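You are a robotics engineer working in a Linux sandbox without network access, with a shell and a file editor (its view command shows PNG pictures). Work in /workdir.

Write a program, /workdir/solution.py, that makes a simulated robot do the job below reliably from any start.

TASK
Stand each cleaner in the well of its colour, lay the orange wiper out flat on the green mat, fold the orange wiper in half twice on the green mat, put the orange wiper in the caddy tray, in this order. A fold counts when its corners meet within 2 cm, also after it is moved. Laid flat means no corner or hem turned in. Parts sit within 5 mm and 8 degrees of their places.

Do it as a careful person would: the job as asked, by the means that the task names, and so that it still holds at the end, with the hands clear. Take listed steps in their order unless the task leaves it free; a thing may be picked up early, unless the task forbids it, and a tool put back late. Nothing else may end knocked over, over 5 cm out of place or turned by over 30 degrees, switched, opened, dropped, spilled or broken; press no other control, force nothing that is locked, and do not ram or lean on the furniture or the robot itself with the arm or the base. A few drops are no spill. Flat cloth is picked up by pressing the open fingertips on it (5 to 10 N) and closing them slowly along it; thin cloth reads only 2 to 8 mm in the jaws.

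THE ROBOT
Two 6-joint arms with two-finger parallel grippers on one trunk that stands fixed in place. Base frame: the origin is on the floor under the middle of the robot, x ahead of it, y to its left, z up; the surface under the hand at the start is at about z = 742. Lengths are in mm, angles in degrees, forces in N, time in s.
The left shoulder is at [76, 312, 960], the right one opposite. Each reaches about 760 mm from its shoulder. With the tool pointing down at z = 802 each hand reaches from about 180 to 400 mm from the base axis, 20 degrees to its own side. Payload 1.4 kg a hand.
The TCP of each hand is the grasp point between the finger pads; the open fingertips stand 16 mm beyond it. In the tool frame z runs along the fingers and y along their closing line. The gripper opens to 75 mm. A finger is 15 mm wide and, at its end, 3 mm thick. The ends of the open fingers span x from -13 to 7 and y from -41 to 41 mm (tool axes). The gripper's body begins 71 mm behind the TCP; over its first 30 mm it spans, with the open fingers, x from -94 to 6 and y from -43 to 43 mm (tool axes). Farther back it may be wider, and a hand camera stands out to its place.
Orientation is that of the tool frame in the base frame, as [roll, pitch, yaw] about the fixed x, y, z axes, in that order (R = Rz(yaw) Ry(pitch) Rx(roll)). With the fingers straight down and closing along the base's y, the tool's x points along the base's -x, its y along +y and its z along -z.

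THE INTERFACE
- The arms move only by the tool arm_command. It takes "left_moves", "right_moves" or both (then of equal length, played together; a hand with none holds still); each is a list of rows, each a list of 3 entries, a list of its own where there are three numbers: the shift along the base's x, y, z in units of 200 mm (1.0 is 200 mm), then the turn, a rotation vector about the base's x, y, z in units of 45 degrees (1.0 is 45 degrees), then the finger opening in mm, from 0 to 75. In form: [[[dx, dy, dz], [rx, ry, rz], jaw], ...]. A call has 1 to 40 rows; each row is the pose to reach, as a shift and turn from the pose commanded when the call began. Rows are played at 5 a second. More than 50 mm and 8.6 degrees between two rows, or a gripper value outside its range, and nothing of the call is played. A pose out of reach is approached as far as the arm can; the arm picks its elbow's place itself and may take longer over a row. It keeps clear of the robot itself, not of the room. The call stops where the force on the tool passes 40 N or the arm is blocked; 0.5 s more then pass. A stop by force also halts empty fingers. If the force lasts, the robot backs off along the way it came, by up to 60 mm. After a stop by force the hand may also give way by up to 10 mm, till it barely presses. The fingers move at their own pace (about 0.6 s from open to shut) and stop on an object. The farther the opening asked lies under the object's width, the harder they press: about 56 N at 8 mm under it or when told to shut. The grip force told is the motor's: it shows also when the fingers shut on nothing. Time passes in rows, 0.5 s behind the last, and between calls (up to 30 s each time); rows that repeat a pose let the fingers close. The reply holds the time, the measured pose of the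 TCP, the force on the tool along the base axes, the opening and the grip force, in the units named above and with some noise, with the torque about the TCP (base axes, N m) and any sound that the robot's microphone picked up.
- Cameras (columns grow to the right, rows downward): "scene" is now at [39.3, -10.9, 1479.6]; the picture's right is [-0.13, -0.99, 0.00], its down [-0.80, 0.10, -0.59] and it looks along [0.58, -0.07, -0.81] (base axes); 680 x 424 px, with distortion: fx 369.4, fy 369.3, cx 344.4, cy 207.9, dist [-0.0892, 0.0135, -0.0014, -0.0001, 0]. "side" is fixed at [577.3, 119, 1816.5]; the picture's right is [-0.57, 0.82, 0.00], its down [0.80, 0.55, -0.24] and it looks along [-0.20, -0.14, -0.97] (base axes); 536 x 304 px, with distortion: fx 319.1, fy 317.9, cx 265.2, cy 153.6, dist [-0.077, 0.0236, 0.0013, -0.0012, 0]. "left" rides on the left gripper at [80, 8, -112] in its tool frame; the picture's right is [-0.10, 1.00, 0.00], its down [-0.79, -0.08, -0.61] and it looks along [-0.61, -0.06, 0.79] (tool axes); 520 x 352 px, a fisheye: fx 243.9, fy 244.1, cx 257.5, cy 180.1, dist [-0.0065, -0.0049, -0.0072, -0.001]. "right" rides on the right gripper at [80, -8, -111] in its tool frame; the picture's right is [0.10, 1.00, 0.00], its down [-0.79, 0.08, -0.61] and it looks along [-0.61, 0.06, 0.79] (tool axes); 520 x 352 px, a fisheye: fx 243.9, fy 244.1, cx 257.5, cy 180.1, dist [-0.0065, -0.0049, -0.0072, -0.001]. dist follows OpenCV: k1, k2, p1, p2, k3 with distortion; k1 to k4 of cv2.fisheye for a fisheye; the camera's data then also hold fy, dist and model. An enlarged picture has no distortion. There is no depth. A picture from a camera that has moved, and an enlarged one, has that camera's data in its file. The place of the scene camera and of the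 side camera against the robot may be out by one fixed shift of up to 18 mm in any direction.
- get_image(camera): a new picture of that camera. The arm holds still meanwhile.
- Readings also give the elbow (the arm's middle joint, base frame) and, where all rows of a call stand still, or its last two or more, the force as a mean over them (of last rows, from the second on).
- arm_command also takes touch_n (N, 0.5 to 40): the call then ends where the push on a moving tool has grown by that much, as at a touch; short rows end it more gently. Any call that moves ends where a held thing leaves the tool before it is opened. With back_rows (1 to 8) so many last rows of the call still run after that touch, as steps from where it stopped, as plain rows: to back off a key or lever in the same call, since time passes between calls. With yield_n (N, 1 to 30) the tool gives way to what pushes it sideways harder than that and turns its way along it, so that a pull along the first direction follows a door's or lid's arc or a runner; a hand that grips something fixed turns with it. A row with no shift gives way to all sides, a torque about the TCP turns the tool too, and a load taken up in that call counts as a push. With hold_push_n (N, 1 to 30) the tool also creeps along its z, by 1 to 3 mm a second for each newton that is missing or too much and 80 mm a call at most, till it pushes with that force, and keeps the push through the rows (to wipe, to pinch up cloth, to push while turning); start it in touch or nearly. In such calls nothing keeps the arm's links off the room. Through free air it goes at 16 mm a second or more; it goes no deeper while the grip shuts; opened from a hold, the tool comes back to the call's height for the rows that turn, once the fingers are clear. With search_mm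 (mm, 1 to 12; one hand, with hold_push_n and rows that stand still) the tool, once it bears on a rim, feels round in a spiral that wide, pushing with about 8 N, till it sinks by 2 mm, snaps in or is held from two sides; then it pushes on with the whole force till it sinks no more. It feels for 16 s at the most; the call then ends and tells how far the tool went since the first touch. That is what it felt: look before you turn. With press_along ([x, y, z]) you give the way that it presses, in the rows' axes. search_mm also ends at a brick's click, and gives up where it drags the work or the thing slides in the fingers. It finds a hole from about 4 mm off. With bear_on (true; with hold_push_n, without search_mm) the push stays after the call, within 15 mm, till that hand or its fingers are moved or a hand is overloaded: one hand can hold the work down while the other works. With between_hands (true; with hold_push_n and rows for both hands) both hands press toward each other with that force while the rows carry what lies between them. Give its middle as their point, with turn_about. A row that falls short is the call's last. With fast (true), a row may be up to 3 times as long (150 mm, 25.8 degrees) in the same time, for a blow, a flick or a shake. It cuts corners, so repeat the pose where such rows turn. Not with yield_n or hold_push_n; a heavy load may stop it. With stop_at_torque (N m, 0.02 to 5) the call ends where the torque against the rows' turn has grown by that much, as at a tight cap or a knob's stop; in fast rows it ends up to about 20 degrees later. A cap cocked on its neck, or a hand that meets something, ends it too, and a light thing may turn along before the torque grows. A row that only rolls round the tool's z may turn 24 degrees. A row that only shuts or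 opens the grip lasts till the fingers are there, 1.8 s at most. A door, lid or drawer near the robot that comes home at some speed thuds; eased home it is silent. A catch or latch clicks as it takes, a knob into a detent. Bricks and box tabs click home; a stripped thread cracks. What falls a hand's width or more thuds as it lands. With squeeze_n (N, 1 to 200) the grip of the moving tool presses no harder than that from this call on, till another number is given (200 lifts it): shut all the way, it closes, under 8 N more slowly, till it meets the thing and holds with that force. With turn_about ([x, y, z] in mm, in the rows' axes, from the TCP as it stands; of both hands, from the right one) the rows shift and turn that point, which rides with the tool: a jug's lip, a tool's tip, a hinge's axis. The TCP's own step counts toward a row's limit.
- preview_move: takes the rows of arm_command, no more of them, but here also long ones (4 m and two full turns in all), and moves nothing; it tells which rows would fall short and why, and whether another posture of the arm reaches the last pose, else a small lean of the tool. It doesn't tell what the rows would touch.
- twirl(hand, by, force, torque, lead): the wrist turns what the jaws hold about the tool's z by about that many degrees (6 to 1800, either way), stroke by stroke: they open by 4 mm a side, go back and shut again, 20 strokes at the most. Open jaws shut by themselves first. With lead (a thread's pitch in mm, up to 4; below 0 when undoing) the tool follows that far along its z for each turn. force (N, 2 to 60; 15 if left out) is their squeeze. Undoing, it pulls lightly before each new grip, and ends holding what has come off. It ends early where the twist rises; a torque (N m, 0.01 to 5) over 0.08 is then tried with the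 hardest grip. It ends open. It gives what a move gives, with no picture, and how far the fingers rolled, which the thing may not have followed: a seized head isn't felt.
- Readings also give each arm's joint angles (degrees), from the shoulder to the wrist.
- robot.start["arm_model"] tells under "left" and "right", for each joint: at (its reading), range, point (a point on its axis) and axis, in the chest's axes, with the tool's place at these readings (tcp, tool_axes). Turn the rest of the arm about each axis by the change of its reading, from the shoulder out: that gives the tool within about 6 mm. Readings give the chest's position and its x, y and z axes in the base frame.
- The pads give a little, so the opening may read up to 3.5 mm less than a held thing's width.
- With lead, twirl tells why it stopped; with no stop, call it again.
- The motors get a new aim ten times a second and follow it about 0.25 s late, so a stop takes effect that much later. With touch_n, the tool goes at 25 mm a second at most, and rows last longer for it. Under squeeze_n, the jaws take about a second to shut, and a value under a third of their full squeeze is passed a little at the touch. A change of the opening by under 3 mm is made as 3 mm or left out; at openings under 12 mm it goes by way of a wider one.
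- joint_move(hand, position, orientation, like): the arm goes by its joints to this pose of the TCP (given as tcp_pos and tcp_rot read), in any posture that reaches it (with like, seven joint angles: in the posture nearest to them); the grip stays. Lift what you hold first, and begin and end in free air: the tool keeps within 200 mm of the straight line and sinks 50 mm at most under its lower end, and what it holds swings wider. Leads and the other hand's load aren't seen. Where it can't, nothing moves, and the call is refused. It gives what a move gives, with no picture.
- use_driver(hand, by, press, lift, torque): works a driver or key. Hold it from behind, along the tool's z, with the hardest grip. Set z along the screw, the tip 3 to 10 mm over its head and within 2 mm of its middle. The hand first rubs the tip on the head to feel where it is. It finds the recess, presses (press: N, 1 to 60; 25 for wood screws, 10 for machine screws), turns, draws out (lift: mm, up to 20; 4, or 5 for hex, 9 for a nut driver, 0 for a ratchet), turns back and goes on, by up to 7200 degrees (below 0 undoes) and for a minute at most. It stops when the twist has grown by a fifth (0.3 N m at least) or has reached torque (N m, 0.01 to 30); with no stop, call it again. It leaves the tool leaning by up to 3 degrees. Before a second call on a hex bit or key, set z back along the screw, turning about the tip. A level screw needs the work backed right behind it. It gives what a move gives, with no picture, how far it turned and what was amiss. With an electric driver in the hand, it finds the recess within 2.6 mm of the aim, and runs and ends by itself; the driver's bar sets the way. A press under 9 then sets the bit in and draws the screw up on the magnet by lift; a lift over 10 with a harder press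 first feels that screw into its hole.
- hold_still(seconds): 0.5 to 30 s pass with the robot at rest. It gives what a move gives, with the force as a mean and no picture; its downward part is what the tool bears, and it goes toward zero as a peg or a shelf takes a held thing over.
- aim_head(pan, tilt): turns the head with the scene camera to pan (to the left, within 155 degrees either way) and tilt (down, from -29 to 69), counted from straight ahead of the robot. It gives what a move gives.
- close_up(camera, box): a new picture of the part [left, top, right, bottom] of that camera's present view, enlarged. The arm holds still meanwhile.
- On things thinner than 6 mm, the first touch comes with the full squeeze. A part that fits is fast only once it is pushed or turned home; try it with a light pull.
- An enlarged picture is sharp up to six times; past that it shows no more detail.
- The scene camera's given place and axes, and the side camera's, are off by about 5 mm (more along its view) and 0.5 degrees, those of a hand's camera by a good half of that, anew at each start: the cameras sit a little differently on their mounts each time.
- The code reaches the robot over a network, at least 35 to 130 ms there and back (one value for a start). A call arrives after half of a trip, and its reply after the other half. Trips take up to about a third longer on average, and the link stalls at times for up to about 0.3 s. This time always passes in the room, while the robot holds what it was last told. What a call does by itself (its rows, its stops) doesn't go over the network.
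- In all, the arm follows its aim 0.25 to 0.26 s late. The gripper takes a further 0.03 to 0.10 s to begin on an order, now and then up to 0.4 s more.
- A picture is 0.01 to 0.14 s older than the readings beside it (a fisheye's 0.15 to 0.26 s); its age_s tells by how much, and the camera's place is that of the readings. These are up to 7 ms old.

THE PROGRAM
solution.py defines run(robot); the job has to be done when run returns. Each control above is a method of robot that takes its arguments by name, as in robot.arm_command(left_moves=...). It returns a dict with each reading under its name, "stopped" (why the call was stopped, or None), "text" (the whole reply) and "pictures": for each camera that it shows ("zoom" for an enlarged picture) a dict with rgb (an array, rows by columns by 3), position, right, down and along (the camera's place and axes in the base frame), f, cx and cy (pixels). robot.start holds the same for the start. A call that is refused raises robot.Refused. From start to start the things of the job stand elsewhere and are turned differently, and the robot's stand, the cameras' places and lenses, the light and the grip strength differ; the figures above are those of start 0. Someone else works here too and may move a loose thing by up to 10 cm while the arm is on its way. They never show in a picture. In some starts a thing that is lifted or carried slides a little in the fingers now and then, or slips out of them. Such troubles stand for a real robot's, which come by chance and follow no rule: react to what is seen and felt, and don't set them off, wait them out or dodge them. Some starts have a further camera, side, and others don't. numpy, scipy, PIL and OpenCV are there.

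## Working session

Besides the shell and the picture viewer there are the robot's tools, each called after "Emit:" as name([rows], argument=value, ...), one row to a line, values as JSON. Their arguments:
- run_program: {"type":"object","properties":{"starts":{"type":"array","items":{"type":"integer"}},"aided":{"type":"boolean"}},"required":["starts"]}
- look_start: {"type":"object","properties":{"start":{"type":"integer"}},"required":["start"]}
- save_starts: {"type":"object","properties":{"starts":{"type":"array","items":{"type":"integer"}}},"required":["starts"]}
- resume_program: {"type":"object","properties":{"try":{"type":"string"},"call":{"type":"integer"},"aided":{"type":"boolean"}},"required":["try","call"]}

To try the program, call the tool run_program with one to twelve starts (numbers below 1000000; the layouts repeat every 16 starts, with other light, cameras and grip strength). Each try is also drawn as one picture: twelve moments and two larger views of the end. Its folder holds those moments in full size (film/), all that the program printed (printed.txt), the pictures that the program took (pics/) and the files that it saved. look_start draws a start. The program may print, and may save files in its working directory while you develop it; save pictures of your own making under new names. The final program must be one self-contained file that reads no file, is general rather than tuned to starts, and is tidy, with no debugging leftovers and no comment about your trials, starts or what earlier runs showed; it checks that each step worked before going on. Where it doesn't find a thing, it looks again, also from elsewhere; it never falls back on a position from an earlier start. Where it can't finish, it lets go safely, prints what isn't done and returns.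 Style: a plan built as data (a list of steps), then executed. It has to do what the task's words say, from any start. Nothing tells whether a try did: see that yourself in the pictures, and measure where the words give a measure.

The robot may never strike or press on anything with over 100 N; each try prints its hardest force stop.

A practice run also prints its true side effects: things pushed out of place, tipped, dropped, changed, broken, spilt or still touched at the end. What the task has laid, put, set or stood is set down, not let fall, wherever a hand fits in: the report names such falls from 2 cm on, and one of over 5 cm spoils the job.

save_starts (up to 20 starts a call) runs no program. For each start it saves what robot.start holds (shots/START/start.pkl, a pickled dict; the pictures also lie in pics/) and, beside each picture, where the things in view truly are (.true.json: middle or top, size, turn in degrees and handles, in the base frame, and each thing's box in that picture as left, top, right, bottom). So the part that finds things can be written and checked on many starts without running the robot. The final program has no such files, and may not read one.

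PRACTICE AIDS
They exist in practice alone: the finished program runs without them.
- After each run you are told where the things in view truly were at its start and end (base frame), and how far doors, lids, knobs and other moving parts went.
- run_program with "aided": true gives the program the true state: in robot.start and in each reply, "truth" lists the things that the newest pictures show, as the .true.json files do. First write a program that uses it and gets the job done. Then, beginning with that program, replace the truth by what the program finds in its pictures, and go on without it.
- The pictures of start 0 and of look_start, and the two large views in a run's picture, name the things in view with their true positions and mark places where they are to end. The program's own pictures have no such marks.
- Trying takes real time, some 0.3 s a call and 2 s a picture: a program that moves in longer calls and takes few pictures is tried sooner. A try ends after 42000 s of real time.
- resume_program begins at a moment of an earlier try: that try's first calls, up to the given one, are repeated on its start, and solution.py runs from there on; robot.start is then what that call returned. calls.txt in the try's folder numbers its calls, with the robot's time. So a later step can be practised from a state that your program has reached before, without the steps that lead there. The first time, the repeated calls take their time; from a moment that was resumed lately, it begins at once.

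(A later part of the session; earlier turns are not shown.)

View /workdir/v/m.png

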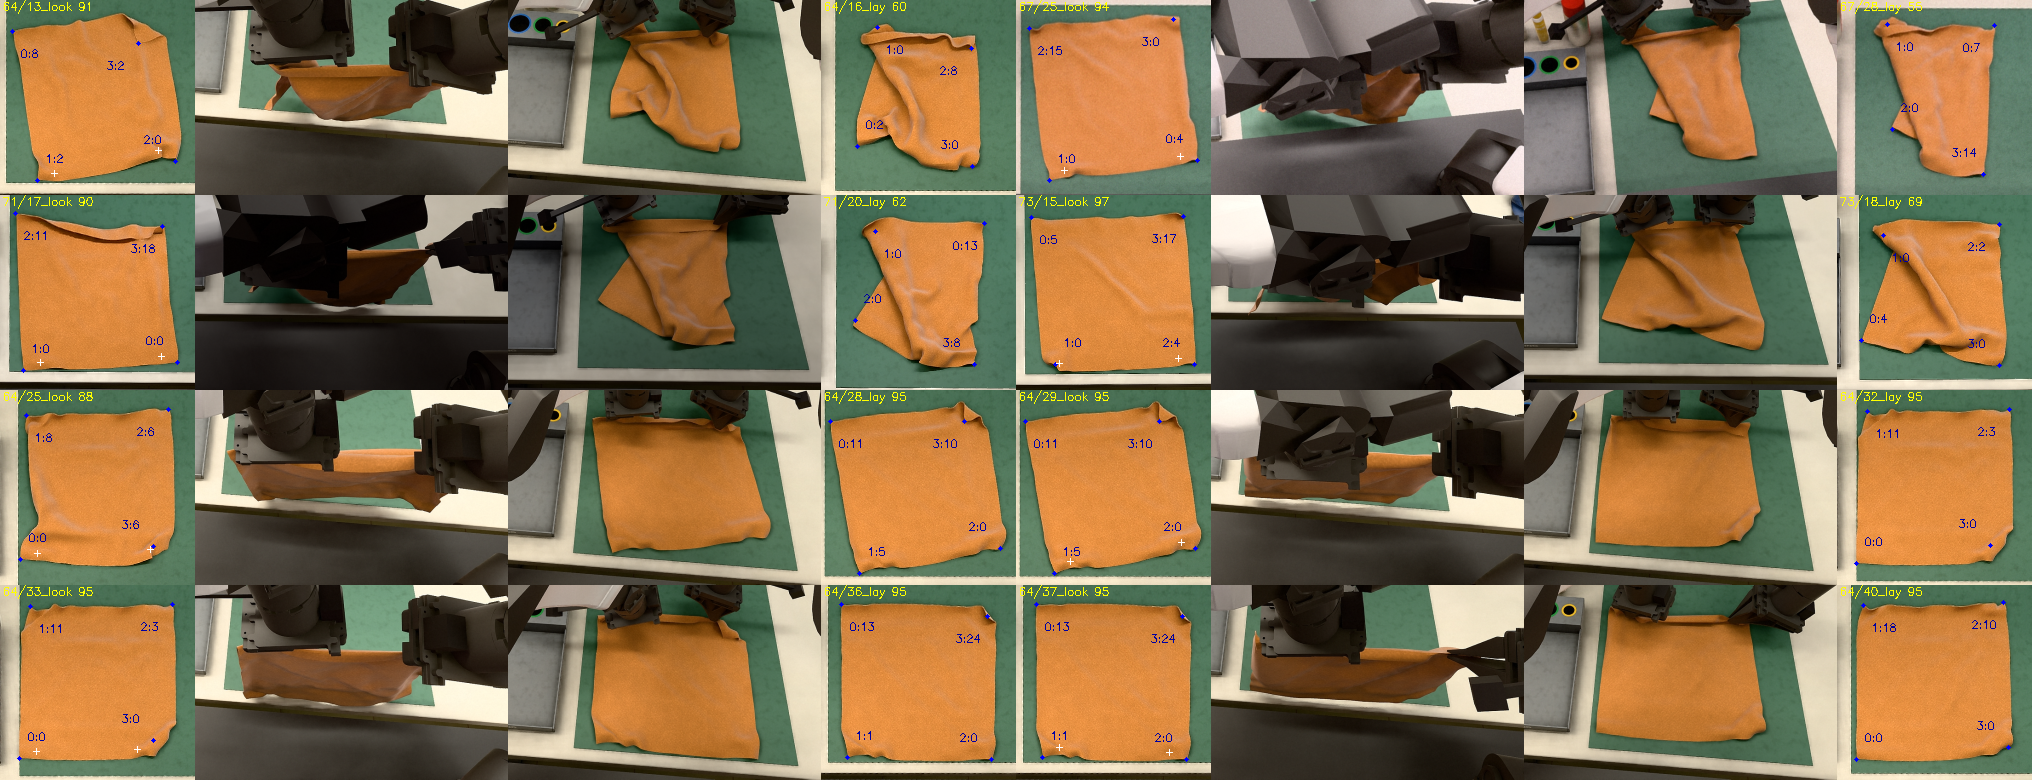

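```bash
cd /workdir/runs && python - <<'E'
import re,glob
for f in sorted(glob.glob('058_*/dev.log')):
    L=open(f).read().split('== look')
    for b in L[1:]:
        m=re.search(r'open ([\d.]+)',b); n=re.search(r'near C (\[\[.*?\]\]).*?\n.*dirs (.*)\n',b); e=re.search(r'== lay .* open ([\d.]+)',b)
        if n and e and float(m[1])>=.85:
            c=sorted(eval(n[1]),key=lambda p:p[2])[:2]; c.sort(key=lambda p:-p[1]); d=eval(n[2].replace('array','').replace('] [','],[').replace('. ','.,').replace('.]',']'))
            t=d[2]; dn=re.findall(r'down .*? (left|right) tip .* az (\S+) lean (\S+)',b); dn.sort()
            print(f[9:11],m[1],'->',e[1],'lowL',[int(a-b) for a,b in zip(c[0],t[0])],'lowR',[int(a-b) for a,b in zip(c[1],t[1])],'gap',int(t[0][1]-t[1][1]),'dirs',[list(map(int,x)) for x in d[0]],d[1],'grip',[(round(float(x[1])),round(float(x[2]))) for x in dn])
E
```

```text
64 0.91 -> 0.6 lowL [-5, 8, -208] lowR [39, -38, -230] gap 168 dirs [[0, -19], [9, 21]] [-89, 88] grip [(56, -16), (106, 10)]
64 0.88 -> 0.95 lowL [14, -30, -262] lowR [2, -72, -220] gap 224 dirs [[5, -11], [15, 18]] [-88, 88] grip [(-96, 10), (104, 15)]
64 0.95 -> 0.95 lowL [12, 35, -253] lowR [34, 3, -209] gap 214 dirs [[15, -8], [17, 20]] [-88, 87] grip [(-82, 5), (108, 10)]
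64 0.95 -> 0.95 lowL [12, 6, -264] lowR [28, -64, -264] gap 201 dirs [[1, -15], [14, 17]] [-88, 88] grip [(-93, 15), (98, 15)]
64 0.95 -> 0.95 lowL [18, 32, -251] lowR [32, -26, -209] gap 201 dirs [[5, -12], [25, 16]] [-88, -86] grip [(-88, 10), (-76, -21)]
65 0.85 -> 0.94 lowL [15, 54, -256] lowR [-32, -28, -235] gap 195 dirs [[9, -17], [29, 16]] [-87, 76] grip [(-97, 20), (94, 20)]
67 0.92 -> 0.94 lowL [16, -8, -269] lowR [-1, -64, -222] gap 220 dirs [[14, -8], [25, 16]] [-86, 84] grip [(-98, 0), (91, 10)]
67 0.94 -> 0.55 lowL [21, 27, -210] lowR [-17, -24, -252] gap 183 dirs [[18, -15], [17, 13]] [-92, 85] grip [(52, -16), (96, 0)]
70 0.94 -> 0.95 lowL [46, 9, -256] lowR [13, -54, -244] gap 216 dirs [[6, -11], [22, 13]] [-88, -85] grip [(-88, 10), (-83, -25)]
70 0.95 -> 0.97 lowL [15, 60, -236] lowR [21, -1, -252] gap 219 dirs [[22, -4], [14, 18]] [-87, 88] grip [(-88, 0), (90, 15)]
71 0.85 -> 0.96 lowL [2, 46, -254] lowR [19, -31, -247] gap 212 dirs [[13, -4], [4, 11]] [-87, 88] grip [(-100, 5), (83, 15)]
71 0.96 -> 0.9 lowL [9, 3, -260] lowR [-22, -35, -246] gap 220 dirs [[1, -12], [7, 12]] [-88, 87] grip [(-90, 20), (92, 0)]
71 0.9 -> 0.62 lowL [13, 10, -208] lowR [11, -23, -245] gap 205 dirs [[15, -9], [19, 11]] [-94, -89] grip [(59, -16), (-83, -16)]
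73 0.98 -> 0.97 lowL [40, -23, -257] lowR [-19, -70, -238] gap 228 dirs [[42, 2], [20, 7]] [-97, -97] grip [(-90, 0), (-73, -26)]
73 0.97 -> 0.69 lowL [-21, 26, -209] lowR [19, -20, -240] gap 193 dirs [[16, -9], [22, 18]] [-94, 83] grip [(53, -16), (90, 0)]
74 0.94 -> 0.97 lowL [7, 6, -270] lowR [4, -52, -254] gap 219 dirs [[28, -5], [31, 19]] [-87, -86] grip [(-94, 0), (-69, -26)]
75 0.86 -> 0.94 lowL [7, 57, -250] lowR [11, 1, -260] gap 216 dirs [[10, -5], [8, 22]] [-89, 87] grip [(-80, 10), (91, 10)]
75 0.94 -> 0.96 lowL [15, 3, -272] lowR [-31, -68, -230] gap 208 dirs [[14, -4], [19, 11]] [-87, -78] grip [(-98, 5), (-86, -15)]
```

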